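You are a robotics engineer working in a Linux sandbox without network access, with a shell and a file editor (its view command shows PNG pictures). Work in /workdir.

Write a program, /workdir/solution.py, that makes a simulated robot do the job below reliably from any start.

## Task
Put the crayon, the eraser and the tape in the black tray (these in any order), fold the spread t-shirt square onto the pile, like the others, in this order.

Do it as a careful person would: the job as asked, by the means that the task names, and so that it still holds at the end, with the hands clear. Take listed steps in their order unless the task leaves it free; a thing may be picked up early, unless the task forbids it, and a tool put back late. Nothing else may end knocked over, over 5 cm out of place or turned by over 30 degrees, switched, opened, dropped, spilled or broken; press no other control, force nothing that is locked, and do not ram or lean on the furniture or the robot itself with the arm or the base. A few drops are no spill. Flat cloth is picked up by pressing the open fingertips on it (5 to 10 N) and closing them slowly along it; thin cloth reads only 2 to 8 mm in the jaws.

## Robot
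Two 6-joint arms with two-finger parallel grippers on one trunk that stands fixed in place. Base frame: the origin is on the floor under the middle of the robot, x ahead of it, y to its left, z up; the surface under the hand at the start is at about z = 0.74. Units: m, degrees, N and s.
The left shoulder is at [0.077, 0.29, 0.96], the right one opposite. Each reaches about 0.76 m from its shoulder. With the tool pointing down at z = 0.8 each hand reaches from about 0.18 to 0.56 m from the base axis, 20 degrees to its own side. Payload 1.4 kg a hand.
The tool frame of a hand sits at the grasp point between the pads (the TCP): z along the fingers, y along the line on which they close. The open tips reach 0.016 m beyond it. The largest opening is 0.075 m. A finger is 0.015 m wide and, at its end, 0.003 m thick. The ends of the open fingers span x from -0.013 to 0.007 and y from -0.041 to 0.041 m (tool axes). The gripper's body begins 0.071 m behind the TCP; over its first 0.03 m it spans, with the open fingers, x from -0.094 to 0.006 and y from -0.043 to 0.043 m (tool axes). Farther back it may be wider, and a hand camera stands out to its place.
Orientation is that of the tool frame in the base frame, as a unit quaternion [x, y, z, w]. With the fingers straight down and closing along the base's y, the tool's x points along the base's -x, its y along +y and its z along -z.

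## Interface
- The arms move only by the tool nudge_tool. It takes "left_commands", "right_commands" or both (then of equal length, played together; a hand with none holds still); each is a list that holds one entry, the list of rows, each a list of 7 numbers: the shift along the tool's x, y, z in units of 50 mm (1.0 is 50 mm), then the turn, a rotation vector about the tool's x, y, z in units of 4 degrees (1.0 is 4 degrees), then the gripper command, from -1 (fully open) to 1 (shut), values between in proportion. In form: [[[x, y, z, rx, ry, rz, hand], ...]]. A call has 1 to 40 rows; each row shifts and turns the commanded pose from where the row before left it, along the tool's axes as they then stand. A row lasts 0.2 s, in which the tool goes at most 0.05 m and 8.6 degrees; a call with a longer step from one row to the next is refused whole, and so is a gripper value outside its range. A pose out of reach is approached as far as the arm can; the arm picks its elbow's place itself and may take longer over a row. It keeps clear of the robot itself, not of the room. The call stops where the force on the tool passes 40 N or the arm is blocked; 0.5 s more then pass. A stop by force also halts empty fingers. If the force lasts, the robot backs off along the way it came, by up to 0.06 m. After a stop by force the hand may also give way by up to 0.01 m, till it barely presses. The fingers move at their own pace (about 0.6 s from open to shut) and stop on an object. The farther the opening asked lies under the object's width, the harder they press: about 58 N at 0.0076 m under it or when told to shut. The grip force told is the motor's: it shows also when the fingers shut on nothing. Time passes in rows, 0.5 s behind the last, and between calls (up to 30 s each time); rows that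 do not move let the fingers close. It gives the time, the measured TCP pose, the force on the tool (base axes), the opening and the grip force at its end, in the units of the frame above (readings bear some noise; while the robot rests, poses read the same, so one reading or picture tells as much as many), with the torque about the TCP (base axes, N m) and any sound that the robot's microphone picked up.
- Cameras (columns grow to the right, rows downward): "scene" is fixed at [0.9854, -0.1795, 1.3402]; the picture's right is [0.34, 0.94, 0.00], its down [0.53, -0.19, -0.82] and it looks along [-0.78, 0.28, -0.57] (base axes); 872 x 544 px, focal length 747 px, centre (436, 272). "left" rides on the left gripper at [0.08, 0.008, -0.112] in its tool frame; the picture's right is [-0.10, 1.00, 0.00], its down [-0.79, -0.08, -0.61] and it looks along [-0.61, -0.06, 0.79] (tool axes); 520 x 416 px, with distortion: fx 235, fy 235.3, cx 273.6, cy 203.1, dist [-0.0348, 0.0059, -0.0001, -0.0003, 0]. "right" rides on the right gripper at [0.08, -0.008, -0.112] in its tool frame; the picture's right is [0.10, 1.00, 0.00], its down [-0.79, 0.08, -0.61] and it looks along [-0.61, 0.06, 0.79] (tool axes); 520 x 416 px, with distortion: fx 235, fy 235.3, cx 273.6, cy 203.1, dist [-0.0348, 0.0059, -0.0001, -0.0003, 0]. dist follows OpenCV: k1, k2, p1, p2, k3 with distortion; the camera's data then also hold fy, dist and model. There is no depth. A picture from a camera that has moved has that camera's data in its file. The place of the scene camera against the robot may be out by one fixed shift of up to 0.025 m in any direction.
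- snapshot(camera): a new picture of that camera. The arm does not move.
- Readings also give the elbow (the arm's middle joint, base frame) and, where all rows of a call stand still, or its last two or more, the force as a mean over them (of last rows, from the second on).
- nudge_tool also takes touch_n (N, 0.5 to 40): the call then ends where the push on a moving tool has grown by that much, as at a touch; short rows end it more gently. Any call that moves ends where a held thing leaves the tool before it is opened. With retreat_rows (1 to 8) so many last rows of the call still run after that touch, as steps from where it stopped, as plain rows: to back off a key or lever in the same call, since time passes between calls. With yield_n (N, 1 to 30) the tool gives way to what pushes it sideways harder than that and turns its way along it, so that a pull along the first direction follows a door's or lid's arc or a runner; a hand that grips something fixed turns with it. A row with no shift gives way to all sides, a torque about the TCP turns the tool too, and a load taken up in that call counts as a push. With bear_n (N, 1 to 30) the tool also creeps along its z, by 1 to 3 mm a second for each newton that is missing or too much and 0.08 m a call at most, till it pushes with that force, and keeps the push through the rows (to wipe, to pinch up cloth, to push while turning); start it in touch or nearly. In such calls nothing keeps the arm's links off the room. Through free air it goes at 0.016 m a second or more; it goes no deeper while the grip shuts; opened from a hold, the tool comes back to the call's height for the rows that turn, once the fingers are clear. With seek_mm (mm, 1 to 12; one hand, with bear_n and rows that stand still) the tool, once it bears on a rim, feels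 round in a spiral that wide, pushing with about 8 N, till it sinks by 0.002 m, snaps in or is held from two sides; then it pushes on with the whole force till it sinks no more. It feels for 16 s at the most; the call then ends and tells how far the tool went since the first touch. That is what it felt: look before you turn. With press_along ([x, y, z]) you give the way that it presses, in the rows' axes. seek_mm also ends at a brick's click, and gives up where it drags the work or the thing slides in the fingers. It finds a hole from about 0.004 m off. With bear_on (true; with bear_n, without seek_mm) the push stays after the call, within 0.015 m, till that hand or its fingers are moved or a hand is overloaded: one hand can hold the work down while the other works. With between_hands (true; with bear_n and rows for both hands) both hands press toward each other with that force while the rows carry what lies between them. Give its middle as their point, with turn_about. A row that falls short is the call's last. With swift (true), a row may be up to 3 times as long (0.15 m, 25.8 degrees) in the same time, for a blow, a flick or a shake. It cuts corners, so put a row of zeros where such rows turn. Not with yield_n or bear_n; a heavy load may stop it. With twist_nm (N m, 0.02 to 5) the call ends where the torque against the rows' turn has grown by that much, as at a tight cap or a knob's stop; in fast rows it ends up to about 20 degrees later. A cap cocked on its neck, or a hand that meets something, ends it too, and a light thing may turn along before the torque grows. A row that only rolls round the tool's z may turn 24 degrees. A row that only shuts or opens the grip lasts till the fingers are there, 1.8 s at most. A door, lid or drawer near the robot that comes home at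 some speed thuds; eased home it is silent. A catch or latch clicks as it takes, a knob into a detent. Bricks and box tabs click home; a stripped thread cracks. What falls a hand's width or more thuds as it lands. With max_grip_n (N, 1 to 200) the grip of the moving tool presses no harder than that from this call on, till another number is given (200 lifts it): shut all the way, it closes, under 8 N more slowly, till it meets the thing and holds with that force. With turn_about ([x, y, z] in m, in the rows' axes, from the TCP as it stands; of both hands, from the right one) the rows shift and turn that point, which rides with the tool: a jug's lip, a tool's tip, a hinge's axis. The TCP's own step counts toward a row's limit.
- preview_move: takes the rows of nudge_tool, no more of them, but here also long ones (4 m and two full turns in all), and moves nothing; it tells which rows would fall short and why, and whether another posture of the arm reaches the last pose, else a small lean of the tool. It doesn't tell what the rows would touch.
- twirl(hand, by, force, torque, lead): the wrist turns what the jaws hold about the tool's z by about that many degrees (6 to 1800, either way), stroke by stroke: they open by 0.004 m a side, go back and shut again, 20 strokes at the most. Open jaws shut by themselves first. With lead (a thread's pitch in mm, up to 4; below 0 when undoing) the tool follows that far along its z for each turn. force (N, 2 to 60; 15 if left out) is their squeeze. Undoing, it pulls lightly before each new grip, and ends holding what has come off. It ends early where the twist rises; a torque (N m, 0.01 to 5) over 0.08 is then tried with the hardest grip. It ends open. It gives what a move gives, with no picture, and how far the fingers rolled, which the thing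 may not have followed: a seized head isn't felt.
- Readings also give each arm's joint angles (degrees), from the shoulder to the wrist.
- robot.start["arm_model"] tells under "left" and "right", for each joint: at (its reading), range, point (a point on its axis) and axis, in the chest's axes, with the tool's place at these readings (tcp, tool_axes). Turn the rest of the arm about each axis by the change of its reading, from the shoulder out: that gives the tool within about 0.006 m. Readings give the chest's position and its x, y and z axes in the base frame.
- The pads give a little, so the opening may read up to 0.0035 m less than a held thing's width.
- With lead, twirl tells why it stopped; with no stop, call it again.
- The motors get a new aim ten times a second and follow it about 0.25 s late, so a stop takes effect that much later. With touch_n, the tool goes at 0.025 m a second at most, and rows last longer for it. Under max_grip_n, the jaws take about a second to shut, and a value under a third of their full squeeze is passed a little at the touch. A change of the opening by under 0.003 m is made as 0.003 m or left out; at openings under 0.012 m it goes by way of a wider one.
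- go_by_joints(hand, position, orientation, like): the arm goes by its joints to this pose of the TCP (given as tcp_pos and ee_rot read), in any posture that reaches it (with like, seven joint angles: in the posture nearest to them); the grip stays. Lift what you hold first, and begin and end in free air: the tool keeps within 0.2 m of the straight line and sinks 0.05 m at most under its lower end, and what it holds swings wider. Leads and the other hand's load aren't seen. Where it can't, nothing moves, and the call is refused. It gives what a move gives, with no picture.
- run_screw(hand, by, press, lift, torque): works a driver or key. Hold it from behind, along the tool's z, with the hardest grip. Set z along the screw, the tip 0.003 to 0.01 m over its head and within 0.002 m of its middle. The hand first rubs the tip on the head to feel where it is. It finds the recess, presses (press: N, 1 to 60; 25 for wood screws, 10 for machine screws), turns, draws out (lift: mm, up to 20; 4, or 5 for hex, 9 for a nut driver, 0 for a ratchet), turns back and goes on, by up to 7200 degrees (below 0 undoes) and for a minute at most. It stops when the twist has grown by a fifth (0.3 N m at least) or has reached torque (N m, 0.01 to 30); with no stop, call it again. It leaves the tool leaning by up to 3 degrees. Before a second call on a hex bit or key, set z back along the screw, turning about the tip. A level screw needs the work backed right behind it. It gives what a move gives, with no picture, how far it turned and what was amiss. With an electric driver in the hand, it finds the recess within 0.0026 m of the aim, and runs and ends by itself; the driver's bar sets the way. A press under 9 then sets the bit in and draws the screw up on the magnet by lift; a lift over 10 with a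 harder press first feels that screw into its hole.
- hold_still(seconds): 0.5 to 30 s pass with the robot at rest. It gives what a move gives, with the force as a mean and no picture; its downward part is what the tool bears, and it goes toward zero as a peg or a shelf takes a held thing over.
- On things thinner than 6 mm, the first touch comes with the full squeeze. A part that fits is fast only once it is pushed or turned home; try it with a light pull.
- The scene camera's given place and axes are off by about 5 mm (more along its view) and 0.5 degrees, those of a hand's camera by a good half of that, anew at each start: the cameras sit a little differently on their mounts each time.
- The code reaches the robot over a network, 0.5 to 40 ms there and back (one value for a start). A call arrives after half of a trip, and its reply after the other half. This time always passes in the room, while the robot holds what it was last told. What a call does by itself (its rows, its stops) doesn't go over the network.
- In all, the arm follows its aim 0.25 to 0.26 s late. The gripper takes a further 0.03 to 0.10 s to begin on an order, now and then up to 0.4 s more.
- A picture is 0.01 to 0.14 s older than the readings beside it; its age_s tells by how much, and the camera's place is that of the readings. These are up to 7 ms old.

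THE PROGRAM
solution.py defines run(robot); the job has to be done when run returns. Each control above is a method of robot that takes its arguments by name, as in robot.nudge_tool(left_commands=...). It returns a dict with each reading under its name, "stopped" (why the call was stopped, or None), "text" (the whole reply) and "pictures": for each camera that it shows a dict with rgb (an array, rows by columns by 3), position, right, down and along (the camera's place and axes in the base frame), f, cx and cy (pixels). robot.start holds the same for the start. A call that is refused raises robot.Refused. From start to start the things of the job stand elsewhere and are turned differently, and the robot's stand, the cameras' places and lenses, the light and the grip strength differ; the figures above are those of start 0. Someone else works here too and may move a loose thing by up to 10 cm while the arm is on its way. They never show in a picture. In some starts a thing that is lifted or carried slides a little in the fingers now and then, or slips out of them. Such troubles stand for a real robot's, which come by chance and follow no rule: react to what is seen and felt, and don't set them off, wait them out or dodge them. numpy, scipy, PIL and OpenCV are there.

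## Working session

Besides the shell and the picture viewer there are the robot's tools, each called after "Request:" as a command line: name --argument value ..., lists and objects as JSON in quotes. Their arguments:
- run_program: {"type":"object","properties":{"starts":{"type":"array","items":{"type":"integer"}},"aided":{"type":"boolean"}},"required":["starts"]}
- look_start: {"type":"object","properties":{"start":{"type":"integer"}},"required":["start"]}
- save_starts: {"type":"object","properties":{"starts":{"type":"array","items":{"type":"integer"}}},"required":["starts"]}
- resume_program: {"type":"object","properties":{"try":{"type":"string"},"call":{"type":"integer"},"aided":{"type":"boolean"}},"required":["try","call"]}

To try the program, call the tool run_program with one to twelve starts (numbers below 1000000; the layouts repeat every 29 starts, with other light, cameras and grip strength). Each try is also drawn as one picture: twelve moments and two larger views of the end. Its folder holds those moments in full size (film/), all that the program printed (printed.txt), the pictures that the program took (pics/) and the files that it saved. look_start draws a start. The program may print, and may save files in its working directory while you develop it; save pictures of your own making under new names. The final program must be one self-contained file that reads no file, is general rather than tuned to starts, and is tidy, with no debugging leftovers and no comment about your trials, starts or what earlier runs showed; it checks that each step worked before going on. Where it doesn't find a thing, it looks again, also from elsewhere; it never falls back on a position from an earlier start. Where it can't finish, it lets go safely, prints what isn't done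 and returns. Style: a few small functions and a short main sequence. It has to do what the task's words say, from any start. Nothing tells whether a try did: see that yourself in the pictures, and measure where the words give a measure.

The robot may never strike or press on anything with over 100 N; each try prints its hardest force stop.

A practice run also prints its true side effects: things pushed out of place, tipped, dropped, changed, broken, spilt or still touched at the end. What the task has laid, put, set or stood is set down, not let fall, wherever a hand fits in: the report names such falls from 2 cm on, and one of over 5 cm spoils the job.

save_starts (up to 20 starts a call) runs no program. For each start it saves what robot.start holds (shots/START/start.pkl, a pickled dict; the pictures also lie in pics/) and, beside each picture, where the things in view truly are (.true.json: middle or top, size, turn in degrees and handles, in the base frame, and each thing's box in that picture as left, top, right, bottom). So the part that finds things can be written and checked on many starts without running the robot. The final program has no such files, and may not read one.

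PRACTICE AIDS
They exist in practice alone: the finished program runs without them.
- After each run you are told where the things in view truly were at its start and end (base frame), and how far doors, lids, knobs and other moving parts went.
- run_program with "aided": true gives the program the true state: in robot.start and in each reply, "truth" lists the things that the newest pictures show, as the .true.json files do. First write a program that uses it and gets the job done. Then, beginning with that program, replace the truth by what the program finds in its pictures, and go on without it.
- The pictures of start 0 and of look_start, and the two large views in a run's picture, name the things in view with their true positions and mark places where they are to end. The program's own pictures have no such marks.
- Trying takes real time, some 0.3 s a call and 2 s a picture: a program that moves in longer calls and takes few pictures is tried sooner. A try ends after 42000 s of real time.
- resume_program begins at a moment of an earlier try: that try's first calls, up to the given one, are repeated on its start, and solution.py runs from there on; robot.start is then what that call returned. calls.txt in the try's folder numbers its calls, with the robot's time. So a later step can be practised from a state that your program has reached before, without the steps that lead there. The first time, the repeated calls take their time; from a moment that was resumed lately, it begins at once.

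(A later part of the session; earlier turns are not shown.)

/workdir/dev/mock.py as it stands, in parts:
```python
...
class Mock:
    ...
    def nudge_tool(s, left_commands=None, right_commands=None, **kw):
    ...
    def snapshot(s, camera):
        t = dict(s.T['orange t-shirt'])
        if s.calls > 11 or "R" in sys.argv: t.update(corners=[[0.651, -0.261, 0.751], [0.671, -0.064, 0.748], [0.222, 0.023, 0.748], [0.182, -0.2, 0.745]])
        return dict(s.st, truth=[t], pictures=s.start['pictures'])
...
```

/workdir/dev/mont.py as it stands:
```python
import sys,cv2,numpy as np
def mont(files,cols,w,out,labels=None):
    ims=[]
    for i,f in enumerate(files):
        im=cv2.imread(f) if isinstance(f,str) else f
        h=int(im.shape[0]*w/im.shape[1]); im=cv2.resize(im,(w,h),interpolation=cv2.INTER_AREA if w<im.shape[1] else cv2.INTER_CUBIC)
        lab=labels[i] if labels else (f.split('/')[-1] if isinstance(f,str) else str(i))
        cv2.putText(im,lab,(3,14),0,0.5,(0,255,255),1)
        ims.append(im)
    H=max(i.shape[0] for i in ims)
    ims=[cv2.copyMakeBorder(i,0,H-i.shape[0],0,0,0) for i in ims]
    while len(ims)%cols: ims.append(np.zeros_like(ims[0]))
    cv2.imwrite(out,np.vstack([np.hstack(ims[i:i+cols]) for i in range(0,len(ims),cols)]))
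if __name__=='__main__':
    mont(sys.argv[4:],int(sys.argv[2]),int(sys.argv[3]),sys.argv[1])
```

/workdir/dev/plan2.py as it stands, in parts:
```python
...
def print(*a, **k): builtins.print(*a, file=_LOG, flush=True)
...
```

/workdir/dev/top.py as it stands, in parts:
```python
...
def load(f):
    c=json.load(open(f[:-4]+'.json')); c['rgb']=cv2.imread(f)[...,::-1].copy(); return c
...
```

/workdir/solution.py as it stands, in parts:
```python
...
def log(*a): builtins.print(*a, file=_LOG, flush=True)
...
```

View /workdir/dev/m1.png

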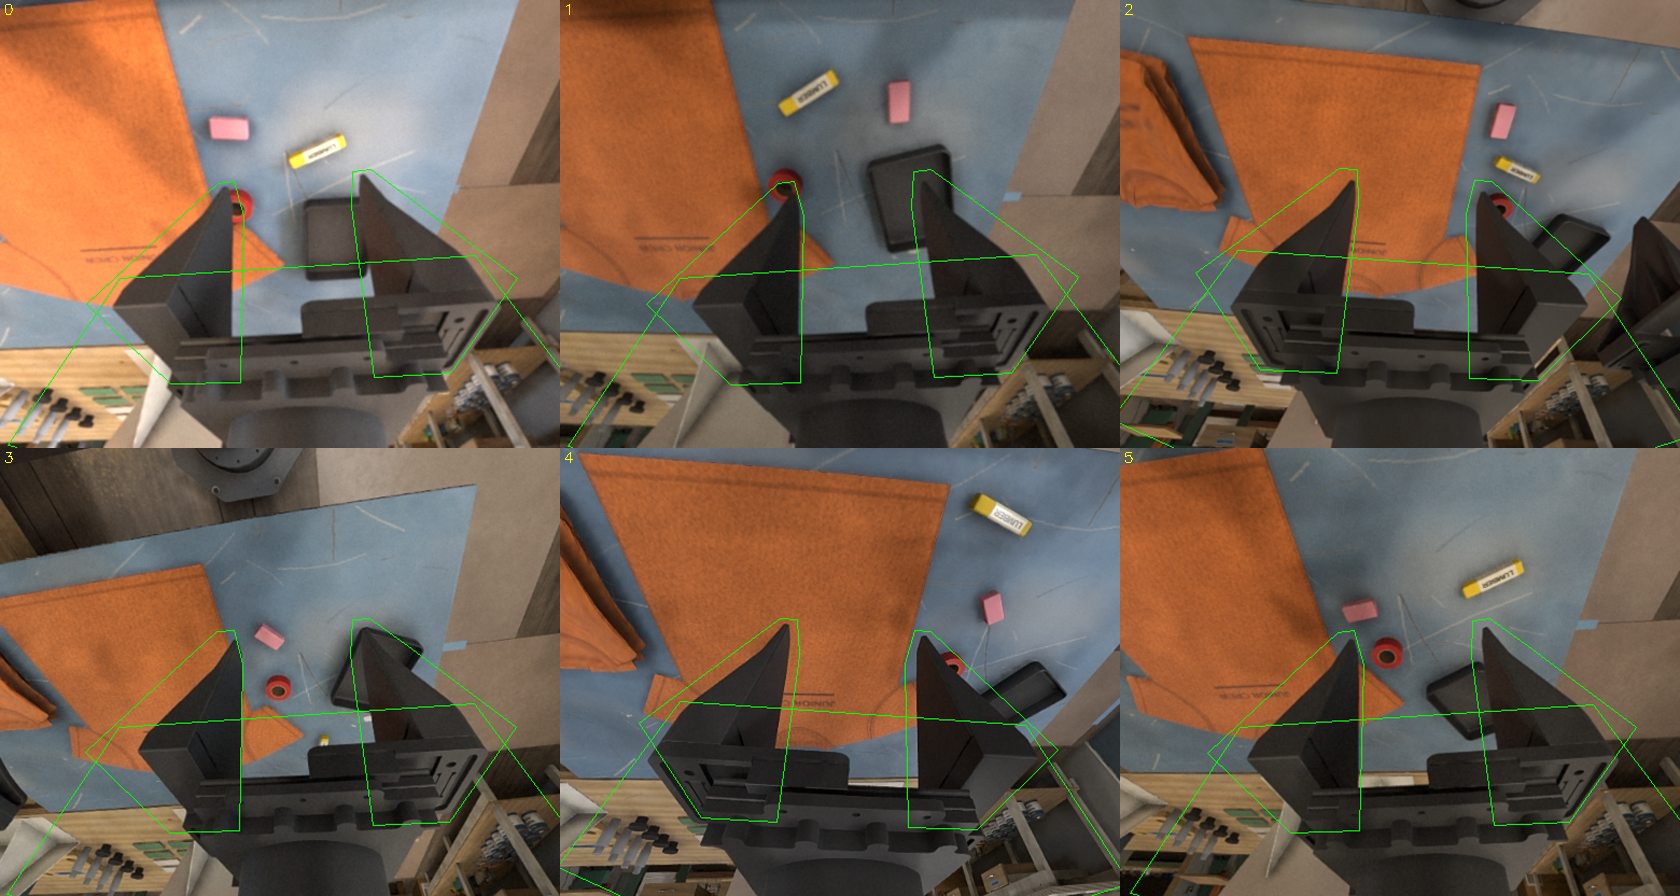

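```bash
cd /workdir; mkdir -p src; cat > src/a_core.py <<'E'
"""Puts the crayon, the eraser and the tape in the black tray, then folds the t-shirt onto its pile."""
import re
from collections import namedtuple

import cv2
import numpy as np
from scipy.spatial.transform import Rotation as Rot, Slerp

TABLE = 0.74
TIP = 0.012                                   # from the TCP to the middle of the fingertips
OPEN = 0.075
SHOULDER = {"left": np.array([0.06, 0.30]), "right": np.array([0.06, -0.30])}
BOTH = tuple(SHOULDER)
UP = np.array([0.0, 0.0, 1.0])


class Failed(Exception):
    """A step could not be done."""


# ---------------------------------------------------------------- geometry

def heading(deg):
    return np.array([np.cos(np.radians(deg)), np.sin(np.radians(deg))])


def angle_of(v):
    return np.degrees(np.arctan2(v[1], v[0]))


def wrapped(deg, period=360):
    return (deg + period / 2) % period - period / 2


def turned(xy, deg):
    return np.asarray(xy) @ np.array([heading(deg), heading(deg + 90)])


def at(xy, z):
    return np.array([xy[0], xy[1], z])


def tool(yaw=0.0, pitch=0.0, roll=0.0, spin=0.0):
    """Fingers down. Pitch swings the tips along the yaw's heading, roll to its left; spin is about the fingers."""
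    down = Rot.from_quat([0, 1, 0, 0]) * Rot.from_euler("z", spin, degrees=True)
    return Rot.from_euler("ZYX", [yaw, -pitch, roll], degrees=True) * down


def reachable(hand, tip, turns):
    """For each tool orientation: can the arm put its fingertips at tip, with its joints clear of their ends?"""
    axes = turns.as_matrix().reshape(-1, 3, 3)
    x, z = axes[:, :, 0], axes[:, :, 2]
    wrist = tip - (0.1665 + TIP) * z - 0.044 * x
    out = wrist[:, :2] - SHOULDER[hand]
    radius = np.linalg.norm(out, axis=1)
    out = np.c_[out / radius[:, None], np.zeros(len(out))]
    pitch = np.arctan2((z * out).sum(1), z[:, 2]) % (2 * np.pi)
    r, h = radius - 0.02 - 0.074 * np.sin(pitch), wrist[:, 2] - 0.96 - 0.074 * np.cos(pitch)
    bend = np.arccos(np.clip((r * r + h * h - 0.264 ** 2 - 0.2523 ** 2) / (2 * 0.264 * 0.2523), -1, 1))
    upper = np.arctan2(r, h) - np.arctan2(0.2523 * np.sin(bend), 0.264 + 0.2523 * np.cos(bend))
    wrist_pitch = np.degrees(pitch - upper - bend) - 13.8
    level = np.cos(pitch)[:, None] * out - np.sin(pitch)[:, None] * UP
    wrist_roll = np.degrees(np.arctan2((np.cross(level, x) * z).sum(1), (level * x).sum(1)))
    wrist_yaw = np.degrees(np.arcsin(np.clip((np.cross(UP, out) * z).sum(1), -1, 1)))
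    return ((bend > np.radians(14)) & (bend < np.radians(155)) & (np.abs(wrist_pitch) < 84)
            & (np.abs(wrist_yaw) < 80) & (np.abs(wrist_roll) < 114))


def leaned(hand, tip, turn, axis=None, most=90):
    """The orientation, leaned just as far as the arm needs (about the axis, or any level one), or None."""
    if reachable(hand, tip, turn)[0]:
        return turn
    steps = np.arange(-most, most + 1, 1 if axis is not None or most < 30 else 2)
    leans = np.outer(steps, axis) if axis is not None else np.array([[a, b, 0] for a in steps for b in steps])
    turns = Rot.from_rotvec(leans[np.argsort(np.linalg.norm(leans, axis=1))], degrees=True) * turn
    good = np.flatnonzero(reachable(hand, tip, turns))
    return turns[int(good[0])] if len(good) else None


def straight_rows(starts, goals, step):
    """As few equal rows as keep every hand's steps short enough, each leaned into the arm's reach."""
    count = 1
    for most in (20,) * 4 + (0,) * 20:
        paths, worst = {}, 0
        for hand, (tip1, turn1, gap1) in goals.items():
            tip0, turn0, gap0 = starts[hand]
            between = Slerp([0, 1], Rot.concatenate([turn0, turn1]))
            rows = [starts[hand]]
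            for t in np.arange(1, count + 1) / count:
                tip = tip0 + t * (tip1 - tip0)
                turn = leaned(hand, tip, between(t), most=most) or between(t)
                worst = max(worst, np.linalg.norm(tip - rows[-1][0]) / step,
                            np.degrees((turn * rows[-1][1].inv()).magnitude()) / 8.3)
                rows.append((tip, turn, gap0 + t * (gap1 - gap0)))
            paths[hand] = rows[1:]
        if worst <= 1:
            return paths
        count = int(np.ceil(count * (worst if count == 1 else min(worst, 1.25))))


# ---------------------------------------------------------------- moving

class Arms:
    """Both arms, steered by the poses of their fingertips in the base frame."""

    def __init__(self, robot):
        self.robot, self.now = robot, robot.start
        self.aim = {hand: self.pose(hand) for hand in BOTH}
        self.gap = {hand: min(OPEN, self.opening(hand)) for hand in BOTH}

    def pose(self, hand):
        turn = Rot.from_quat(self.now[hand + "_ee_rot"])
        return np.array(self.now[hand + "_tcp_pos"]) + TIP * turn.apply(UP), turn

    def tip(self, hand):
        return self.pose(hand)[0]

    def opening(self, hand):
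        return self.now[hand + "_opening"]

    def look(self, hand):
        """A smoothed picture from the hand's camera, black where the hand hides the view."""
        reply = self.robot.snapshot(camera=hand)
        self.reply = reply  # DEV
        return without_hand(reply["pictures"][hand], *self.pose(hand), self.opening(hand))

    def play(self, paths, **options):
        """Runs up to 40 rows of (tip, turn, gap) for each hand. Tells how many of them ran, or None after a stop."""
        commands = {}
        for hand, path in paths.items():
            rows = []
            for tip, turn, gap in path[:40]:
                old_tip, old = self.aim[hand]
                shift = old.inv().apply(tip - old_tip - TIP * (turn.apply(UP) - old.apply(UP)))
                twist = (old.inv() * turn).as_rotvec(degrees=True)
                rows.append([*(shift / 0.05).tolist(), *(twist / 4).tolist(), round(1 - 2 * gap / OPEN, 4)])
                self.aim[hand], self.gap[hand] = (tip, turn), gap
            commands[hand + "_commands"] = [rows]
        self.now = self.robot.nudge_tool(**commands, **options)
        trace(self, paths, options)  # DEV
        short = re.search(r"out of reach[^\n]*?row (\d+)", self.now["text"])
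        for hand in paths:
            if short or self.now["stopped"]:
                self.aim[hand] = self.pose(hand)
            elif np.linalg.norm(self.tip(hand) - self.aim[hand][0]) > 0.005:
                self.aim[hand] = (self.tip(hand), self.aim[hand][1])
        return None if self.now["stopped"] else int(short.group(1)) if short else len(rows)

    def move(self, *keys, step=0.045, **options):
        """Goes straight from key to key, each a {hand: (tip, turn) or (tip, turn, gap)}. False after a stop."""
        for _ in range(6):
            last = {hand: (*self.aim[hand], self.gap[hand]) for hand in keys[0]}
            paths = {hand: [] for hand in last}
            for key in keys:
                goals = {hand: (np.array(tip), leaned(hand, np.array(tip), turn) or turn, (*gap, last[hand][2])[0])
                         for hand, (tip, turn, *gap) in key.items()}
                for hand, rows in straight_rows(last, goals, step).items():
                    paths[hand] += rows
                    last[hand] = rows[-1]
            done = self.play(paths, **options)
            if done is None:
                return False
            keys = [dict(zip(paths, rows)) for rows in zip(*paths.values())][done:]
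            if not keys:
                break
        return True

    def shift(self, hands, by, **options):
        return self.move({hand: (self.aim[hand][0] + by, self.aim[hand][1]) for hand in hands}, **options)

    def jaws(self, hands, gap, **options):
        self.play({hand: [(*self.aim[hand], gap)] for hand in hands}, **options)


E
cat > src/b_see.py <<'E'
# ---------------------------------------------------------------- seeing

CELL = 0.002
Shape = namedtuple("Shape", "outlines z band colour")
Place = namedtuple("Place", "xy yaw score")


def project(picture, points):
    """Pixel columns and rows of points in the base frame; -1 where they lie out of view."""
    rays = points - picture["position"]
    depth = np.maximum(rays @ picture["along"], 1e-3)
    x, y = rays @ picture["right"] / depth, rays @ picture["down"] / depth
    r2 = np.minimum(x * x + y * y, 4)
    scale = 1 + picture["dist"][0] * r2 + picture["dist"][1] * r2 * r2
    u, v = picture["f"] * x * scale + picture["cx"], picture["fy"] * y * scale + picture["cy"]
    return np.where(r2 < 4, u, -1).astype("f4"), np.where(r2 < 4, v, -1).astype("f4")


def without_hand(picture, tip, turn, gap):
    rgb = np.maximum(cv2.GaussianBlur(picture["rgb"], (0, 0), 0.8), 1)
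    sections = ((0.007, (-0.015, 0.01), (-0.003, 0.007)), (-0.074, (-0.06, 0.012), (-0.004, 0.036)))
    finger = np.array([(x, gap / 2 + y, z) for z, xs, ys in sections for x in xs for y in ys])
    body = np.array([(0.014, y, z) for y in (-0.06, 0.06) for z in (-0.07, -0.085)])
    for part in (finger, finger * [1, -1, 1], body):
        pixels = np.column_stack(project(picture, tip + turn.apply(part))).astype(int)
        cv2.fillConvexPoly(rgb, cv2.convexHull(pixels), 0)
    rgb[pixels[:, 1].min() + 30:] = 0
    return dict(picture, rgb=rgb)


def top_view(picture, middle, yaw, along, across, z):
    """The picture's colours on a level grid: its rows go along the yaw's heading, its columns to the left of it."""
    xy = middle + turned(np.stack(np.meshgrid(along, across, indexing="ij"), -1), yaw)
    points = np.dstack([xy, np.full(xy.shape[:2], z)])
    return cv2.remap(picture["rgb"], *project(picture, points), cv2.INTER_NEAREST)


def tinted(red_over_green, green_over_blue):
    """A test for the colours whose two log ratios lie within these bounds."""
    def test(rgb):
        r, g, b = np.moveaxis(np.log(rgb + 3.0), -1, 0)
        return ((red_over_green[0] < r - g) & (r - g < red_over_green[1])
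                & (green_over_blue[0] < g - b) & (g - b < green_over_blue[1]))
    return test


def dark(rgb):
    light = rgb.sum(-1, dtype=float) + 1
    plain = np.percentile(light[light > 1], 70) if (light > 1).any() else 1
    return np.clip(np.log(plain / light) / 0.6, 0, 1)


def box(length, width, middle=(0, 0)):
    return np.array([[1, 1], [1, -1], [-1, -1], [-1, 1]]) * [length / 2, width / 2] + middle


def fit(picture, shape, near, radius, yaws, window=None, seen=0.7):
    """The place within radius of near where the shape's colour best fills its outline and ends there.

    Only the outline within window of the shape's origin counts, and that share of it has to be in view.
    """
    half = int((window or np.linalg.norm(np.vstack(shape.outlines), axis=1).max() + shape.band) / CELL) + 1
    offsets = np.arange(-int(radius / CELL), int(radius / CELL) + 1) * CELL
    axis = np.arange(-half - len(offsets) // 2, half + len(offsets) // 2 + 1) * CELL
    rgb = top_view(picture, near, 0, axis, axis, shape.z)
    visible = rgb.any(-1).astype("f4")
    colour = shape.colour(rgb).astype("f4") * visible
    brush = cv2.getStructuringElement(cv2.MORPH_ELLIPSE, (2 * round(shape.band / CELL) + 1,) * 2)
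    best = Place(near, 0, 0)
    for yaw in yaws:
        inside = np.zeros((2 * half + 1,) * 2, "u1")
        for outline in shape.outlines:
            corners = 16 * (turned(outline, yaw)[:, ::-1] / CELL + half)
            cv2.fillPoly(inside, [corners.round().astype("i4")], 1, shift=4)
        score = -0.02 * np.hypot(offsets[:, None], offsets) / radius
        for sign, band in ((1, inside - cv2.erode(inside, brush)), (-1, cv2.dilate(inside, brush) - inside)):
            cover, filled = (cv2.matchTemplate(image, band.astype("f4"), cv2.TM_CCORR) for image in (visible, colour))
            score += np.where(cover > seen * band.sum(), sign * filled / np.maximum(cover, 1), -1)
        row, column = np.unravel_index(score.argmax(), score.shape)
        if score[row, column] > best.score:
            best = Place(near + offsets[[row, column]], float(yaw), score[row, column])
    return best


E
cat > src/c_items.py <<'E'
# ---------------------------------------------------------------- the small things

Item = namedtuple("Item", "shape yaws length width slot")
RING = np.array([0.0235 * heading(deg) for deg in range(0, 360, 15)])
ITEMS = {
    "tape": Item(Shape([RING], TABLE + 0.013, 0.01, tinted((0.6, 3), (-0.4, 0.36))),
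                 [0], 0.047, 0.047, (-0.04, 0.008)),
    "eraser": Item(Shape([box(0.047, 0.026)], TABLE + 0.01, 0.012, tinted((0.22, 0.66), (-0.3, 0.17))),
                   range(0, 180, 5), 0.045, 0.024, (0.03, 0.018)),
    "crayon": Item(Shape([box(0.017, 0.016, (0.029, 0)), box(0.009, 0.016, (-0.033, 0))], TABLE + 0.009, 0.008,
                         tinted((-0.1, 0.36), (0.55, 3))), range(0, 360, 5), 0.075, 0.016, (0.024, -0.022)),
}
TRAY = Shape([box(0.16, 0.11)], TABLE + 0.022, 0.01, dark)
TRAY_INSIDE = np.array([0.075, 0.05])
CARRY = TABLE + 0.054                         # the fingertips' height with a thing just clear of the tray's rim
LOOKOUTS = [((0.35, 0.17), 0), ((0.52, 0.2), 25), ((0.25, 0.1), 0), ((0.45, 0.03), 15), ((0.42, 0.33), 10),
            ((0.6, 0.12), 40), ((0.3, -0.08), 0)]


def search(arms, name, shape, yaws, least):
    """Looks from one place after another till the left hand's camera shows the thing clearly."""
    for xy, pitch in LOOKOUTS:
        arms.move({"left": (at(xy, TABLE + 0.2), tool(0, pitch), OPEN)})
        picture = arms.look("left")
        place = fit(picture, shape, np.array(xy), 0.24, yaws, seen=0.85)
        note("search", name, xy, place)  # DEV
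        if place.score > least:
            return place, picture
    raise Failed(f"the {name} was not found")


def slot_in(tray, item):
    yaw = wrapped(tray.yaw, 180)
    return tray.xy + turned(item.slot, yaw), yaw


def lies_in(tray, item, place):
    outline = turned(np.vstack(item.shape.outlines), place.yaw) + place.xy
    return bool((np.abs(turned(outline - tray.xy, -tray.yaw)) < TRAY_INSIDE + 0.005).all())


def clutter(picture, xy, yaw, gap):
    """The share of the ground under the open fingers that is not bare table."""
    across = np.outer([-1, 1], gap / 2 + np.arange(0, 0.012, CELL)).ravel()
    rgb = top_view(picture, xy, yaw, np.arange(-0.012, 0.013, CELL), across, TABLE + 0.004)
    return 1 - tinted((-1, 0.15), (-1, 0.25))(rgb).mean()


def plan_grasp(picture, item, place, tray):
    """Yaw, pitch and offset along the thing of the most upright grasp that also reaches its slot in the tray."""
    slot, slot_yaw = slot_in(tray, item)
    outward = angle_of(place.xy - SHOULDER["left"])
    plans = []
    for yaw in place.yaw + np.arange(0, 360, 15 if len(item.yaws) == 1 else 180):
        cost = abs(wrapped(yaw - outward)) / 6 + 100 * clutter(picture, place.xy, yaw, item.width + 0.02)
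        for back in {0, max(0, (item.length - item.width) / 2 - 0.004)}:
            for pitch in sorted(range(-30, 50, 2), key=abs):
                if all(reachable("left", at(xy - (back - 0.008) * heading(deg), z), tool(deg, pitch))[0]
                       for xy, deg in ((place.xy, yaw), (slot, slot_yaw)) for z in (TABLE, CARRY)):
                    plans.append((cost + abs(pitch) + 3 * max(0, pitch - 30) + 600 * back, yaw, pitch, back))
                    break
    if not plans:
        raise Failed("a thing lies out of reach")
    return min(plans)[1:]


def pick_up(arms, item, place, picture, tray):
    """Closes in on the thing by the hand's camera and lifts it. Gives the grasp's pitch and offset, or None."""
    gap = min(OPEN, item.width + 0.024)
    yaw, pitch, back = plan_grasp(picture, item, place, tray)
    for height in (0.08, 0.04, 0.04, 0.04):
        arms.move({"left": (at(place.xy - back * heading(yaw), TABLE + height), tool(yaw, pitch), OPEN)})
        picture = arms.look("left")
        last, place = place, fit(picture, item.shape, place.xy, 0.06, item.yaws)
        note("close", place, yaw, pitch, back)  # DEV
        if place.score < 0.45:
            return None
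        yaw, pitch, back = plan_grasp(picture, item, place, tray)
        swing = (tool(yaw, pitch) * arms.aim["left"][1].inv()).magnitude()
        if height < 0.05 and np.linalg.norm(place.xy - last.xy) < 0.01 and swing < np.radians(20):
            break
    tip = place.xy - back * heading(yaw)
    arms.move({"left": (at(tip, TABLE + 0.034), tool(yaw, pitch), gap)})
    arms.move({"left": (at(tip, TABLE + 0.009), tool(yaw, pitch))}, step=0.01, touch_n=5)
    if arms.tip("left")[2] < TABLE + 0.017:
        arms.jaws(["left"], 0, max_grip_n=15)
    if abs(arms.opening("left") - item.width) > 0.007:
        arms.jaws(["left"], gap)
    arms.move({"left": (at(tip, CARRY), tool(yaw, pitch))}, step=0.025)
    return (pitch, back) if abs(arms.opening("left") - item.width) <= 0.007 else None


def set_down(arms, item, tray, pitch, back):
    """Carries the thing low over to its slot, corrects by the tray's rim, lowers it till it stands and lets go."""
    def go(z, **options):
        slot, yaw = slot_in(tray, item)
        arms.move({"left": (at(slot - back * heading(yaw), z), tool(yaw, pitch))}, **options)
        return arms.opening("left") > item.width - 0.007

    for _ in range(4):
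        if not go(CARRY, step=0.03):
            return
        seen = fit(arms.look("left"), TRAY, tray.xy, 0.12, tray.yaw + np.arange(-30, 31, 2), seen=0.45)
        note("tray", seen)  # DEV
        if seen.score < 0.3:
            break
        last, tray = tray, seen
        if np.linalg.norm(tray.xy - last.xy) < 0.015 and go(CARRY - 0.004):
            go(TABLE + 0.008, step=0.008, touch_n=3)
            if arms.tip("left")[2] < TABLE + 0.023:
                break
    if arms.tip("left")[2] > TABLE + 0.023:
        arms.shift(["left"], at((0, 0), TABLE + 0.008 - arms.tip("left")[2]), step=0.008, touch_n=3)
    arms.jaws(["left"], item.width + 0.008)
    arms.shift(["left"], 0.06 * UP, step=0.02)


def find_tray(arms):
    """The tray's place, taken from right above it, and the picture that shows it."""
    for _ in range(3):
        tray, _ = search(arms, "tray", TRAY, range(0, 180, 4), 0.45)
        yaw = wrapped(tray.yaw, 180) / 2
        arms.move({"left": (at(tray.xy + 0.04 * heading(yaw), TABLE + 0.16), tool(yaw, 0), OPEN)})
        picture = arms.look("left")
        tray = fit(picture, TRAY, tray.xy, 0.06, tray.yaw + np.arange(-12, 13, 2))
        note("over tray", tray)  # DEV
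        if tray.score > 0.4:
            return tray, picture
    raise Failed("the tray was not found")


def fill_tray(arms):
    """Fetches things till one look at the tray shows all three inside."""
    for _ in range(10):
        tray, picture = find_tray(arms)
        places = {name: fit(picture, item.shape, tray.xy, 0.08, item.yaws, seen=0.5) for name, item in ITEMS.items()}
        missing = [name for name, place in places.items()
                   if place.score < 0.45 or not lies_in(tray, ITEMS[name], place)]
        note("in tray", places, missing)  # DEV
        if not missing:
            return tray
        item = ITEMS[missing[0]]
        place, picture = search(arms, missing[0], item.shape, item.yaws, 0.5)
        grasp = pick_up(arms, item, place, picture, tray)
        if grasp:
            set_down(arms, item, tray, *grasp)
    raise Failed(" and ".join(missing) + " could not be put in the tray")


E
cat > src/y_dev.py <<'E'
import time, builtins
np.set_printoptions(precision=4, suppress=True, linewidth=220, legacy='1.25')
_LOG = open('log.txt', 'w'); T0 = time.time()
def note(*a): builtins.print(*a, file=_LOG, flush=True)
def trace(arms, paths, options):
    n = arms.now
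    text = ' | '.join(l for l in n['text'].split('\n') if not l.startswith(('t:', 'left_', 'right_', 'chest', 'left joints allow', 'right joints allow')))
    for h in paths:
        p, R = arms.pose(h); c, C = arms.aim[h]
        note(f" t={n['t']:.1f} {h[0]} n={len(paths[h])} tip={p} err={np.round((p-c)*1000,1)} F={n[h+'_ft_force']} op={n[h+'_opening']} gf={n[h+'_grip_force']} w={time.time()-T0:.0f}", ','.join(options))
    if text: note('   NOTE', text[:400])
def truth(arms, tag='', cam='scene'):
    r = arms.robot.snapshot(camera=cam)
    for t in r.get('truth', []):
        if 't-shirt' in t['name']: note('   TRUTH', tag, {k: v for k, v in t.items() if k not in ('box', 'own_corners')})
E
cat > src/z_items.py <<'E'
def run(robot):
    arms = Arms(robot)
    try:
        fill_tray(arms)
    except Failed as e:
        print('FAILED', e)
    print('t', arms.now['t'])
E
cat src/a_core.py src/b_see.py src/c_items.py src/y_dev.py src/z_items.py > solution.py
cat > dev/t7.py <<'E'
import pickle,json,time,os
os.chdir('/tmp'); exec(open('/workdir/solution.py').read())
for n in range(0,29,2):
    s=pickle.load(open(f'/workdir/shots/{n}/start.pkl','rb')); T={t['name']:t for t in json.load(open(f'/workdir/shots/{n}/pics/000_left.true.json'))['things']}
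    R=Rot.from_quat(s['left_ee_rot']); tip=np.array(s['left_tcp_pos'])+TIP*R.apply(UP); pic=without_hand(s['pictures']['left'],tip,R,.075); out=[]; t0=time.time()
    for name,sh,y in [(k,v.shape,v.yaws) for k,v in ITEMS.items()]+[('tray',TRAY,range(0,180,4))]:
        p=fit(pic,sh,np.array([.4,.15]),.24,y,seen=.85)
        out.append(f"{name} {p.score:.2f} "+(f"{np.linalg.norm(p.xy-T[name]['centre'][:2])*1000:4.0f} {wrapped(p.yaw-T[name]['yaw']+(90 if name=='tray' else 0),180):4.0f}" if name in T else '   -    -'))
    print(n,' | '.join(out),round(time.time()-t0,1))
E
python3 dev/t7.py
```

```text
0 tape 0.11   18  -66 | eraser 0.93   15    1 | crayon 0.76   15   -2 | tray 0.21   62   -3 1.0
2 tape 0.72   11   68 | eraser 0.74   17   -3 | crayon 0.76    7   -3 | tray 0.11  134   33 0.9
4 tape 0.76    5   86 | eraser 0.80    2   -7 | crayon 0.82    4   -3 | tray 0.16  201   59 0.9
6 tape 0.71   16  -72 | eraser 0.82   16   -4 | crayon 0.63   17   -5 | tray 0.17  231   86 1.0
8 tape 0.00  136   66 | eraser 0.90    9    5 | crayon 0.78   22    7 | tray 0.41    8    6 1.0
10 tape 0.56   27  -80 | eraser 0.71   19   -1 | crayon 0.84   17   -1 | tray 0.16  234  -78 1.0
12 tape 0.20   24   74 | eraser 0.87   14    1 | crayon 0.76   11    3 | tray 0.16   61   27 0.9
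14 tape 0.30    6   88 | eraser 0.68    7  -18 | crayon 0.71    3   -1 | tray 0.10  110   55 0.9
16 tape 0.00  158   85 | eraser 0.89   22    6 | crayon 0.70   27    0 | tray 0.12  266  -43 0.9
18 tape 0.64   25   84 | eraser 0.86   16    0 | crayon 0.00  316   14 | tray 0.17  127  -61 0.9
20 tape 0.13   34   78 | eraser 0.86    9    1 | crayon 0.68    8    3 | tray 0.27   43   89 0.9
22 tape 0.46   47  -87 | eraser 0.76   32    7 | crayon 0.54   31   -2 | tray 0.34   21   -3 0.9
24 tape 0.83    5   66 | eraser 0.85    2    3 | crayon 0.72    3    3 | tray 0.21   94  -84 0.9
26 tape 0.28   15   85 | eraser 0.89   10   -2 | crayon 0.77   14    0 | tray 0.31    3    1 0.9
28 tape 0.46   15  -87 | eraser 0.56   10   49 | crayon 0.72    6    0 | tray 0.15  294   69 1.0
```

Request:
run_program --starts '[1,18,17,12,2,22]' --aided true

```text
start 1: the program ran to its end; ended at 465 s after 589 calls; force stops 0; side effects: none; picture: runs/012_start1/film.png
truly, at the start (base frame, m): crayon middle [0.198, 0.061, 0.748], turned -98.0 degrees; black tray top [0.484, 0.238, 0.744], turned -89.0 degrees; eraser middle [0.331, 0.209, 0.748], turned 115.0 degrees; tape middle [0.434, 0.126, 0.749], turned -74.0 degrees; orange t-shirt middle [0.454, -0.17, 0.742], its own corners (two of the hem, then the upper outer ends) [[0.194, 0.012, 0.742], [0.194, -0.352, 0.743], [0.581, -0.445, 0.743], [0.581, 0.104, 0.743]], the middle of its top edge [0.678, -0.17, 0.742], 100% lying open; tray middle [0.484, 0.238, 0.754], turned -89.0 degrees
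truly, at the end (base frame, m): crayon middle [0.198, 0.061, 0.748], turned -98.0 degrees; black tray top [0.484, 0.238, 0.744], turned -89.0 degrees; eraser middle [0.514, 0.255, 0.752], turned -176.0 degrees; tape middle [0.436, 0.241, 0.753], turned -56.0 degrees; orange t-shirt middle [0.454, -0.17, 0.742], its own corners (two of the hem, then the upper outer ends) [[0.194, 0.012, 0.742], [0.194, -0.352, 0.743], [0.581, -0.445, 0.743], [0.581, 0.104, 0.743]], the middle of its top edge [0.678, -0.17, 0.742], 100% lying open; tray middle [0.484, 0.238, 0.754], turned -89.0 degrees
FAILED crayon could not be put in the tray
t 464.6

start 18: the program ran to its end; ended at 159 s after 174 calls; force stops 0; side effects: none; picture: runs/012_start18/film.png
truly, at the start (base frame, m): crayon middle [0.716, 0.148, 0.748], turned -14.0 degrees; black tray top [0.516, 0.253, 0.744], turned -113.0 degrees; eraser middle [0.419, 0.084, 0.748], turned -135.0 degrees; tape middle [0.527, 0.08, 0.749], turned -84.0 degrees; orange t-shirt middle [0.554, -0.17, 0.742], its own corners (two of the hem, then the upper outer ends) [[0.294, 0.012, 0.742], [0.294, -0.352, 0.743], [0.681, -0.445, 0.743], [0.681, 0.104, 0.743]], the middle of its top edge [0.778, -0.17, 0.742], 100% lying open; tray middle [0.516, 0.253, 0.754], turned -113.0 degrees
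truly, at the end (base frame, m): crayon middle [0.716, 0.148, 0.748], turned -14.0 degrees; black tray top [0.516, 0.253, 0.744], turned -113.0 degrees; eraser middle [0.419, 0.084, 0.748], turned -135.0 degrees; tape middle [0.527, 0.08, 0.749], turned -84.0 degrees; orange t-shirt middle [0.554, -0.17, 0.742], its own corners (two of the hem, then the upper outer ends) [[0.294, 0.012, 0.742], [0.294, -0.352, 0.743], [0.681, -0.445, 0.743], [0.681, 0.104, 0.743]], the middle of its top edge [0.778, -0.17, 0.742], 100% lying open; tray middle [0.516, 0.253, 0.754], turned -113.0 degrees
FAILED tape and eraser and crayon could not be put in the tray
t 158.6

start 17: the program ran to its end; ended at 81 s after 82 calls; force stops 0; side effects: none; picture: runs/012_start17/film.png
truly, at the start (base frame, m): crayon middle [0.288, -0.001, 0.748], turned 164.0 degrees; black tray top [0.336, 0.199, 0.744], turned -64.0 degrees; eraser middle [0.357, 0.074, 0.748], turned -67.0 degrees; tape middle [0.431, 0.011, 0.749], turned -83.0 degrees; orange t-shirt middle [0.454, -0.22, 0.742], its own corners (two of the hem, then the upper outer ends) [[0.194, -0.038, 0.742], [0.194, -0.402, 0.743], [0.581, -0.495, 0.743], [0.581, 0.054, 0.743]], the middle of its top edge [0.678, -0.22, 0.742], 100% lying open; tray middle [0.336, 0.199, 0.754], turned -64.0 degrees; folded orange t-shirt middle [0.332, -0.536, 0.771], turned -89.0 degrees; folded orange t-shirt middle [0.329, -0.533, 0.75], turned -91.0 degrees
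truly, at the end (base frame, m): crayon middle [0.361, 0.188, 0.752], turned -153.0 degrees; black tray top [0.336, 0.199, 0.744], turned -64.0 degrees; eraser middle [0.358, 0.229, 0.752], turned 26.0 degrees; tape middle [0.286, 0.185, 0.753], turned -26.0 degrees; orange t-shirt middle [0.454, -0.22, 0.742], its own corners (two of the hem, then the upper outer ends) [[0.194, -0.038, 0.742], [0.194, -0.402, 0.743], [0.581, -0.495, 0.743], [0.581, 0.054, 0.743]], the middle of its top edge [0.678, -0.22, 0.742], 100% lying open; tray middle [0.336, 0.199, 0.754], turned -64.0 degrees; folded orange t-shirt middle [0.332, -0.536, 0.771], turned -89.0 degrees; folded orange t-shirt middle [0.329, -0.533, 0.75], turned -91.0 degrees
t 80.6

start 12: the program ran to its end; ended at 11 s after 12 calls; force stops 0; side effects: none; picture: runs/012_start12/film.png
truly, at the start (base frame, m): crayon middle [0.376, -0.001, 0.748], turned -108.0 degrees; black tray top [0.54, 0.136, 0.744], turned -105.0 degrees; eraser middle [0.307, -0.046, 0.748], turned 179.0 degrees; tape middle [0.448, -0.011, 0.749], turned -74.0 degrees; orange t-shirt middle [0.504, -0.27, 0.742], its own corners (two of the hem, then the upper outer ends) [[0.244, -0.088, 0.742], [0.244, -0.452, 0.743], [0.631, -0.545, 0.743], [0.631, 0.004, 0.743]], the middle of its top edge [0.728, -0.27, 0.742], 100% lying open; tray middle [0.54, 0.136, 0.754], turned -105.0 degrees
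truly, at the end (base frame, m): crayon middle [0.376, -0.001, 0.748], turned -108.0 degrees; black tray top [0.54, 0.136, 0.744], turned -105.0 degrees; eraser middle [0.307, -0.046, 0.748], turned 179.0 degrees; tape middle [0.448, -0.011, 0.749], turned -74.0 degrees; orange t-shirt middle [0.504, -0.27, 0.742], its own corners (two of the hem, then the upper outer ends) [[0.244, -0.088, 0.742], [0.244, -0.452, 0.743], [0.631, -0.545, 0.743], [0.631, 0.004, 0.743]], the middle of its top edge [0.728, -0.27, 0.742], 100% lying open; tray middle [0.54, 0.136, 0.754], turned -105.0 degrees
FAILED the tray was not found
t 11.3

start 2: the program ran to its end; ended at 16 s after 18 calls; force stops 0; side effects: none; picture: runs/012_start2/film.png
truly, at the start (base frame, m): crayon middle [0.397, 0.247, 0.748], turned -67.0 degrees; black tray top [0.622, 0.237, 0.744], turned -59.0 degrees; eraser middle [0.427, 0.073, 0.748], turned -82.0 degrees; tape middle [0.501, 0.099, 0.749], turned -68.0 degrees; orange t-shirt middle [0.504, -0.17, 0.742], its own corners (two of the hem, then the upper outer ends) [[0.244, 0.012, 0.742], [0.244, -0.352, 0.743], [0.631, -0.445, 0.743], [0.631, 0.104, 0.743]], the middle of its top edge [0.728, -0.17, 0.742], 100% lying open; tray middle [0.622, 0.237, 0.754], turned -59.0 degrees; folded orange t-shirt middle [0.382, -0.486, 0.771], turned -89.0 degrees; folded orange t-shirt middle [0.379, -0.483, 0.75], turned -91.0 degrees
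truly, at the end (base frame, m): crayon middle [0.397, 0.247, 0.748], turned -67.0 degrees; black tray top [0.622, 0.237, 0.744], turned -59.0 degrees; eraser middle [0.427, 0.073, 0.748], turned -82.0 degrees; tape middle [0.501, 0.099, 0.749], turned -68.0 degrees; orange t-shirt middle [0.504, -0.17, 0.742], its own corners (two of the hem, then the upper outer ends) [[0.244, 0.012, 0.742], [0.244, -0.352, 0.743], [0.631, -0.445, 0.743], [0.631, 0.104, 0.743]], the middle of its top edge [0.728, -0.17, 0.742], 100% lying open; tray middle [0.622, 0.237, 0.754], turned -59.0 degrees; folded orange t-shirt middle [0.382, -0.486, 0.771], turned -89.0 degrees; folded orange t-shirt middle [0.379, -0.483, 0.75], turned -91.0 degrees
FAILED the tray was not found
t 15.7

start 22: the program ran to its end; ended at 280 s after 342 calls; force stops 0; side effects: none; picture: runs/012_start22/film.png
truly, at the start (base frame, m): crayon middle [0.344, 0.019, 0.748], turned 147.0 degrees; black tray top [0.385, 0.151, 0.744], turned -99.0 degrees; eraser middle [0.454, 0.028, 0.748], turned -112.0 degrees; tape middle [0.486, -0.043, 0.749], turned -93.0 degrees; orange t-shirt middle [0.504, -0.27, 0.742], its own corners (two of the hem, then the upper outer ends) [[0.244, -0.088, 0.742], [0.244, -0.452, 0.743], [0.631, -0.545, 0.743], [0.631, 0.004, 0.743]], the middle of its top edge [0.728, -0.27, 0.742], 100% lying open; tray middle [0.385, 0.151, 0.754], turned -99.0 degrees; folded orange t-shirt middle [0.382, -0.586, 0.771], turned -89.0 degrees
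truly, at the end (base frame, m): crayon middle [0.344, 0.019, 0.748], turned 147.0 degrees; black tray top [0.385, 0.151, 0.744], turned -99.0 degrees; eraser middle [0.454, 0.028, 0.748], turned -112.0 degrees; tape middle [0.486, -0.043, 0.749], turned -93.0 degrees; orange t-shirt middle [0.504, -0.27, 0.742], its own corners (two of the hem, then the upper outer ends) [[0.244, -0.088, 0.742], [0.244, -0.452, 0.743], [0.631, -0.545, 0.743], [0.631, 0.004, 0.743]], the middle of its top edge [0.728, -0.27, 0.742], 100% lying open; tray middle [0.385, 0.151, 0.754], turned -99.0 degrees; folded orange t-shirt middle [0.382, -0.586, 0.771], turned -89.0 degrees; folded orange t-shirt middle [0.379, -0.583, 0.75], turned -91.0 degrees
FAILED tape and eraser and crayon could not be put in the tray
t 280.4
```

```bash
cd /workdir; for s in 12 2; do echo == $s; grep -v "^ t=" runs/012_start$s/log.txt | cut -c1-170 | head -12; done; for s in 18 22; do echo == $s; grep -v "^ t=" runs/012_start$s/log.txt | cut -c1-200 | head -14; done; echo == 1;  grep -n -m1 -A26 "search crayon.*0\.[5-9]" runs/012_start1/log.txt | cut -c1-220; python3 dev/mont.py dev/m1.png 4 440 $(ls runs/012_start12/pics/*left.png | sed -n 2,5p) $(ls runs/012_start22/pics/*left.png | sed -n 2,9p)
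```

```text
== 12
search tray (0.35, 0.17) Place(xy=array([0.544, 0.13 ]), yaw=168.0, score=0.46098369247671556)
over tray Place(xy=array([0.592, 0.114]), yaw=166.0, score=0.26900364069728233)
search tray (0.35, 0.17) Place(xy=array([0.548, 0.128]), yaw=168.0, score=0.455376330239175)
over tray Place(xy=array([0.598, 0.112]), yaw=166.0, score=0.26113432857708574)
search tray (0.35, 0.17) Place(xy=array([0.544, 0.128]), yaw=168.0, score=0.47010113651720076)
over tray Place(xy=array([0.592, 0.114]), yaw=166.0, score=0.2602470656236012)
== 2
search tray (0.35, 0.17) Place(xy=array([0.508, 0.172]), yaw=28.0, score=0.11846198395234131)
search tray (0.52, 0.2) Place(xy=array([0.614, 0.24 ]), yaw=28.0, score=0.6028244210698149)
over tray Place(xy=array([0.674, 0.276]), yaw=40.0, score=0.17981704725612907)
search tray (0.35, 0.17) Place(xy=array([0.424, 0.064]), yaw=44.0, score=0.12061638168691408)
search tray (0.52, 0.2) Place(xy=array([0.614, 0.24 ]), yaw=28.0, score=0.6058003319718382)
over tray Place(xy=array([0.674, 0.274]), yaw=38.0, score=0.20007857433607223)
search tray (0.35, 0.17) Place(xy=array([0.426, 0.062]), yaw=44.0, score=0.12427642405206252)
search tray (0.52, 0.2) Place(xy=array([0.614, 0.24 ]), yaw=28.0, score=0.6018614186265013)
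over tray Place(xy=array([0.674, 0.274]), yaw=38.0, score=0.21322823814203384)
== 18
search tray (0.35, 0.17) Place(xy=array([0.534, 0.16 ]), yaw=76.0, score=0.11697442626671761)
search tray (0.52, 0.2) Place(xy=array([0.554, 0.218]), yaw=68.0, score=0.40766989992811664)
search tray (0.25, 0.1) Place(xy=array([ 0.206, -0.136]), yaw=92.0, score=0.26267751969016984)
search tray (0.45, 0.03) Place(xy=array([0.53 , 0.242]), yaw=164.0, score=0.4693052304085903)
over tray Place(xy=array([0.566, 0.242]), yaw=160.0, score=0.4650798087120056)
in tray {'tape': Place(xy=array([0.566, 0.242]), yaw=0, score=0), 'eraser': Place(xy=array([0.566, 0.242]), yaw=0, score=0), 'crayon': Place(xy=array([0.566, 0.242]), yaw=0, score=0)} ['tape', 'eraser
search tape (0.35, 0.17) Place(xy=array([0.502, 0.096]), yaw=0.0, score=0.6848395345352803)
close Place(xy=array([0.562, 0.054]), yaw=0.0, score=0.4173807179711846) 330.0 4 0
search tray (0.35, 0.17) Place(xy=array([0.318, 0.076]), yaw=0.0, score=0.13965031427965074)
search tray (0.52, 0.2) Place(xy=array([0.556, 0.218]), yaw=68.0, score=0.4067785445944193)
search tray (0.25, 0.1) Place(xy=array([ 0.206, -0.134]), yaw=92.0, score=0.2612177686401135)
search tray (0.45, 0.03) Place(xy=array([0.528, 0.24 ]), yaw=164.0, score=0.49938960887391315)
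over tray Place(xy=array([0.566, 0.244]), yaw=160.0, score=0.5181781346947547)
in tray {'tape': Place(xy=array([0.566, 0.244]), yaw=0, score=0), 'eraser': Place(xy=array([0.566, 0.244]), yaw=0, score=0), 'crayon': Place(xy=array([0.566, 0.244]), yaw=0, score=0)} ['tape', 'eraser
== 22
search tray (0.35, 0.17) Place(xy=array([0.394, 0.144]), yaw=172.0, score=0.4752335080768303)
over tray Place(xy=array([0.394, 0.144]), yaw=172.0, score=0.519650399684906)
in tray {'tape': Place(xy=array([0.394, 0.144]), yaw=0, score=0), 'eraser': Place(xy=array([0.394, 0.144]), yaw=100.0, score=1.767149671039192e-08), 'crayon': Place(xy=array([0.322, 0.064]), yaw=280.0
search tape (0.35, 0.17) Place(xy=array([ 0.464, -0.038]), yaw=0.0, score=0.17771605734627877)
search tape (0.52, 0.2) Place(xy=array([ 0.496, -0.034]), yaw=0.0, score=0.3742927044354324)
search tape (0.25, 0.1) Place(xy=array([0.25, 0.1 ]), yaw=0, score=0)
search tape (0.45, 0.03) Place(xy=array([ 0.498, -0.056]), yaw=0.0, score=0.3717667304131379)
search tape (0.42, 0.33) Place(xy=array([0.42, 0.33]), yaw=0, score=0)
search tape (0.6, 0.12) Place(xy=array([0.6 , 0.12]), yaw=0, score=0)
   NOTE left hand out of reach, approached as far as the arm can: row 9 (row 9: the arm would meet the other arm; short by 0.023 m and 3.0 degrees)
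search tape (0.3, -0.08) Place(xy=array([ 0.498, -0.064]), yaw=0.0, score=0.6027378787754156)
   NOTE left hand out of reach, approached as far as the arm can: row 2 (row 2: the arm would meet the other arm; short by 0.011 m and 2.0 degrees)
   NOTE left hand out of reach, approached as far as the arm can: row 1 (row 1: the arm would meet the other arm; short by 0.023 m and 5.0 degrees)
   NOTE left hand out of reach, approached as far as the arm can: row 1 (row 1: the arm would meet the other arm; short by 0.023 m and 5.0 degrees)
== 1
94:search crayon (0.52, 0.2) Place(xy=array([0.52, 0.2 ]), yaw=0, score=0)
95- t=82.5 l n=7 tip=[0.2515 0.0982 0.9405] err=[ 1.5 -1.8  0.5] F=[2.6, -2.3, 1.4] op=0.0749 gf=0.0 w=255 
96-search crayon (0.25, 0.1) Place(xy=array([0.188, 0.07 ]), yaw=260.0, score=0.8060901063319368)
97- t=84.5 l n=13 tip=[0.2311 0.0886 0.904 ] err=[43.1 18.6 84. ] F=[0.3, -0.3, 1.6] op=0.0749 gf=0.0 w=261 
98-   NOTE left hand out of reach, approached as far as the arm can: row 5 (row 5: the arm would meet the other arm; short by 0.01 m and 8.0 degrees)
99- t=85.2 l n=9 tip=[0.2309 0.0887 0.9039] err=[42.9 18.7 83.9] F=[0.5, -0.3, 0.8] op=0.0749 gf=0.0 w=263 
100-   NOTE left hand out of reach, approached as far as the arm can: row 1 (row 1: the arm would meet the other arm; short by 0.011 m and 8.0 degrees)
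101- t=85.9 l n=9 tip=[0.2307 0.089  0.9037] err=[42.7 19.  83.7] F=[-0.4, 0.8, 1.9] op=0.0749 gf=0.0 w=265 
102-   NOTE left hand out of reach, approached as far as the arm can: row 1 (row 1: the arm would meet the other arm; short by 0.011 m and 8.0 degrees)
103- t=86.7 l n=9 tip=[0.2307 0.089  0.9037] err=[42.7 19.  83.7] F=[0.5, -0.3, 1.0] op=0.0749 gf=0.2 w=267 
104-   NOTE left hand out of reach, approached as far as the arm can: row 1 (row 1: the arm would meet the other arm; short by 0.01 m and 8.0 degrees)
105- t=87.4 l n=9 tip=[0.2306 0.089  0.9036] err=[42.6 19.  83.6] F=[0.5, 0.0, 1.0] op=0.0749 gf=0.0 w=269 
106-   NOTE left hand out of reach, approached as far as the arm can: row 1 (row 1: the arm would meet the other arm; short by 0.011 m and 8.0 degrees)
107- t=88.1 l n=9 tip=[0.2306 0.089  0.9036] err=[42.6 19.  83.6] F=[0.8, 0.8, 0.9] op=0.0749 gf=0.1 w=271 
108-   NOTE left hand out of reach, approached as far as the arm can: row 1 (row 1: the arm would meet the other arm; short by 0.011 m and 8.0 degrees)
109-close Place(xy=array([0.19, 0.07]), yaw=260.0, score=0.844587739666303) 260.0 0 0
110- t=88.9 l n=9 tip=[0.2306 0.0891 0.9036] err=[ 40.6  19.1 123.6] F=[0.4, 0.6, 0.7] op=0.0749 gf=0.0 w=275 
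111-   NOTE left hand out of reach, approached as far as the arm can: row 1 (row 1: the arm would meet the other arm; short by 0.014 m and 8.0 degrees)
112- t=89.6 l n=9 tip=[0.2306 0.0891 0.9036] err=[ 40.6  19.1 123.6] F=[-0.4, 0.4, 0.6] op=0.0749 gf=0.1 w=278 
113-   NOTE left hand out of reach, approached as far as the arm can: row 1 (row 1: the arm would meet the other arm; short by 0.015 m and 8.0 degrees)
114- t=90.3 l n=9 tip=[0.2306 0.0891 0.9035] err=[ 40.6  19.1 123.5] F=[-0.6, 1.1, 0.3] op=0.0749 gf=0.1 w=280 
115-   NOTE left hand out of reach, approached as far as the arm can: row 1 (row 1: the arm would meet the other arm; short by 0.014 m and 8.0 degrees)
116- t=91.0 l n=9 tip=[0.2305 0.0891 0.9035] err=[ 40.5  19.1 123.5] F=[-0.3, 0.3, 1.2] op=0.0749 gf=0.1 w=282 
117-   NOTE left hand out of reach, approached as far as the arm can: row 1 (row 1: the arm would meet the other arm; short by 0.015 m and 8.0 degrees)
118- t=91.7 l n=9 tip=[0.2305 0.0891 0.9035] err=[ 40.5  19.1 123.5] F=[-0.5, 0.1, 1.5] op=0.0749 gf=0.1 w=283 
119-   NOTE left hand out of reach, approached as far as the arm can: row 1 (row 1: the arm would meet the other arm; short by 0.015 m and 8.0 degrees)
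120- t=92.5 l n=9 tip=[0.2305 0.0891 0.9035] err=[ 40.5  19.1 123.5] F=[0.0, 1.0, 0.3] op=0.0749 gf=0.1 w=284 
```

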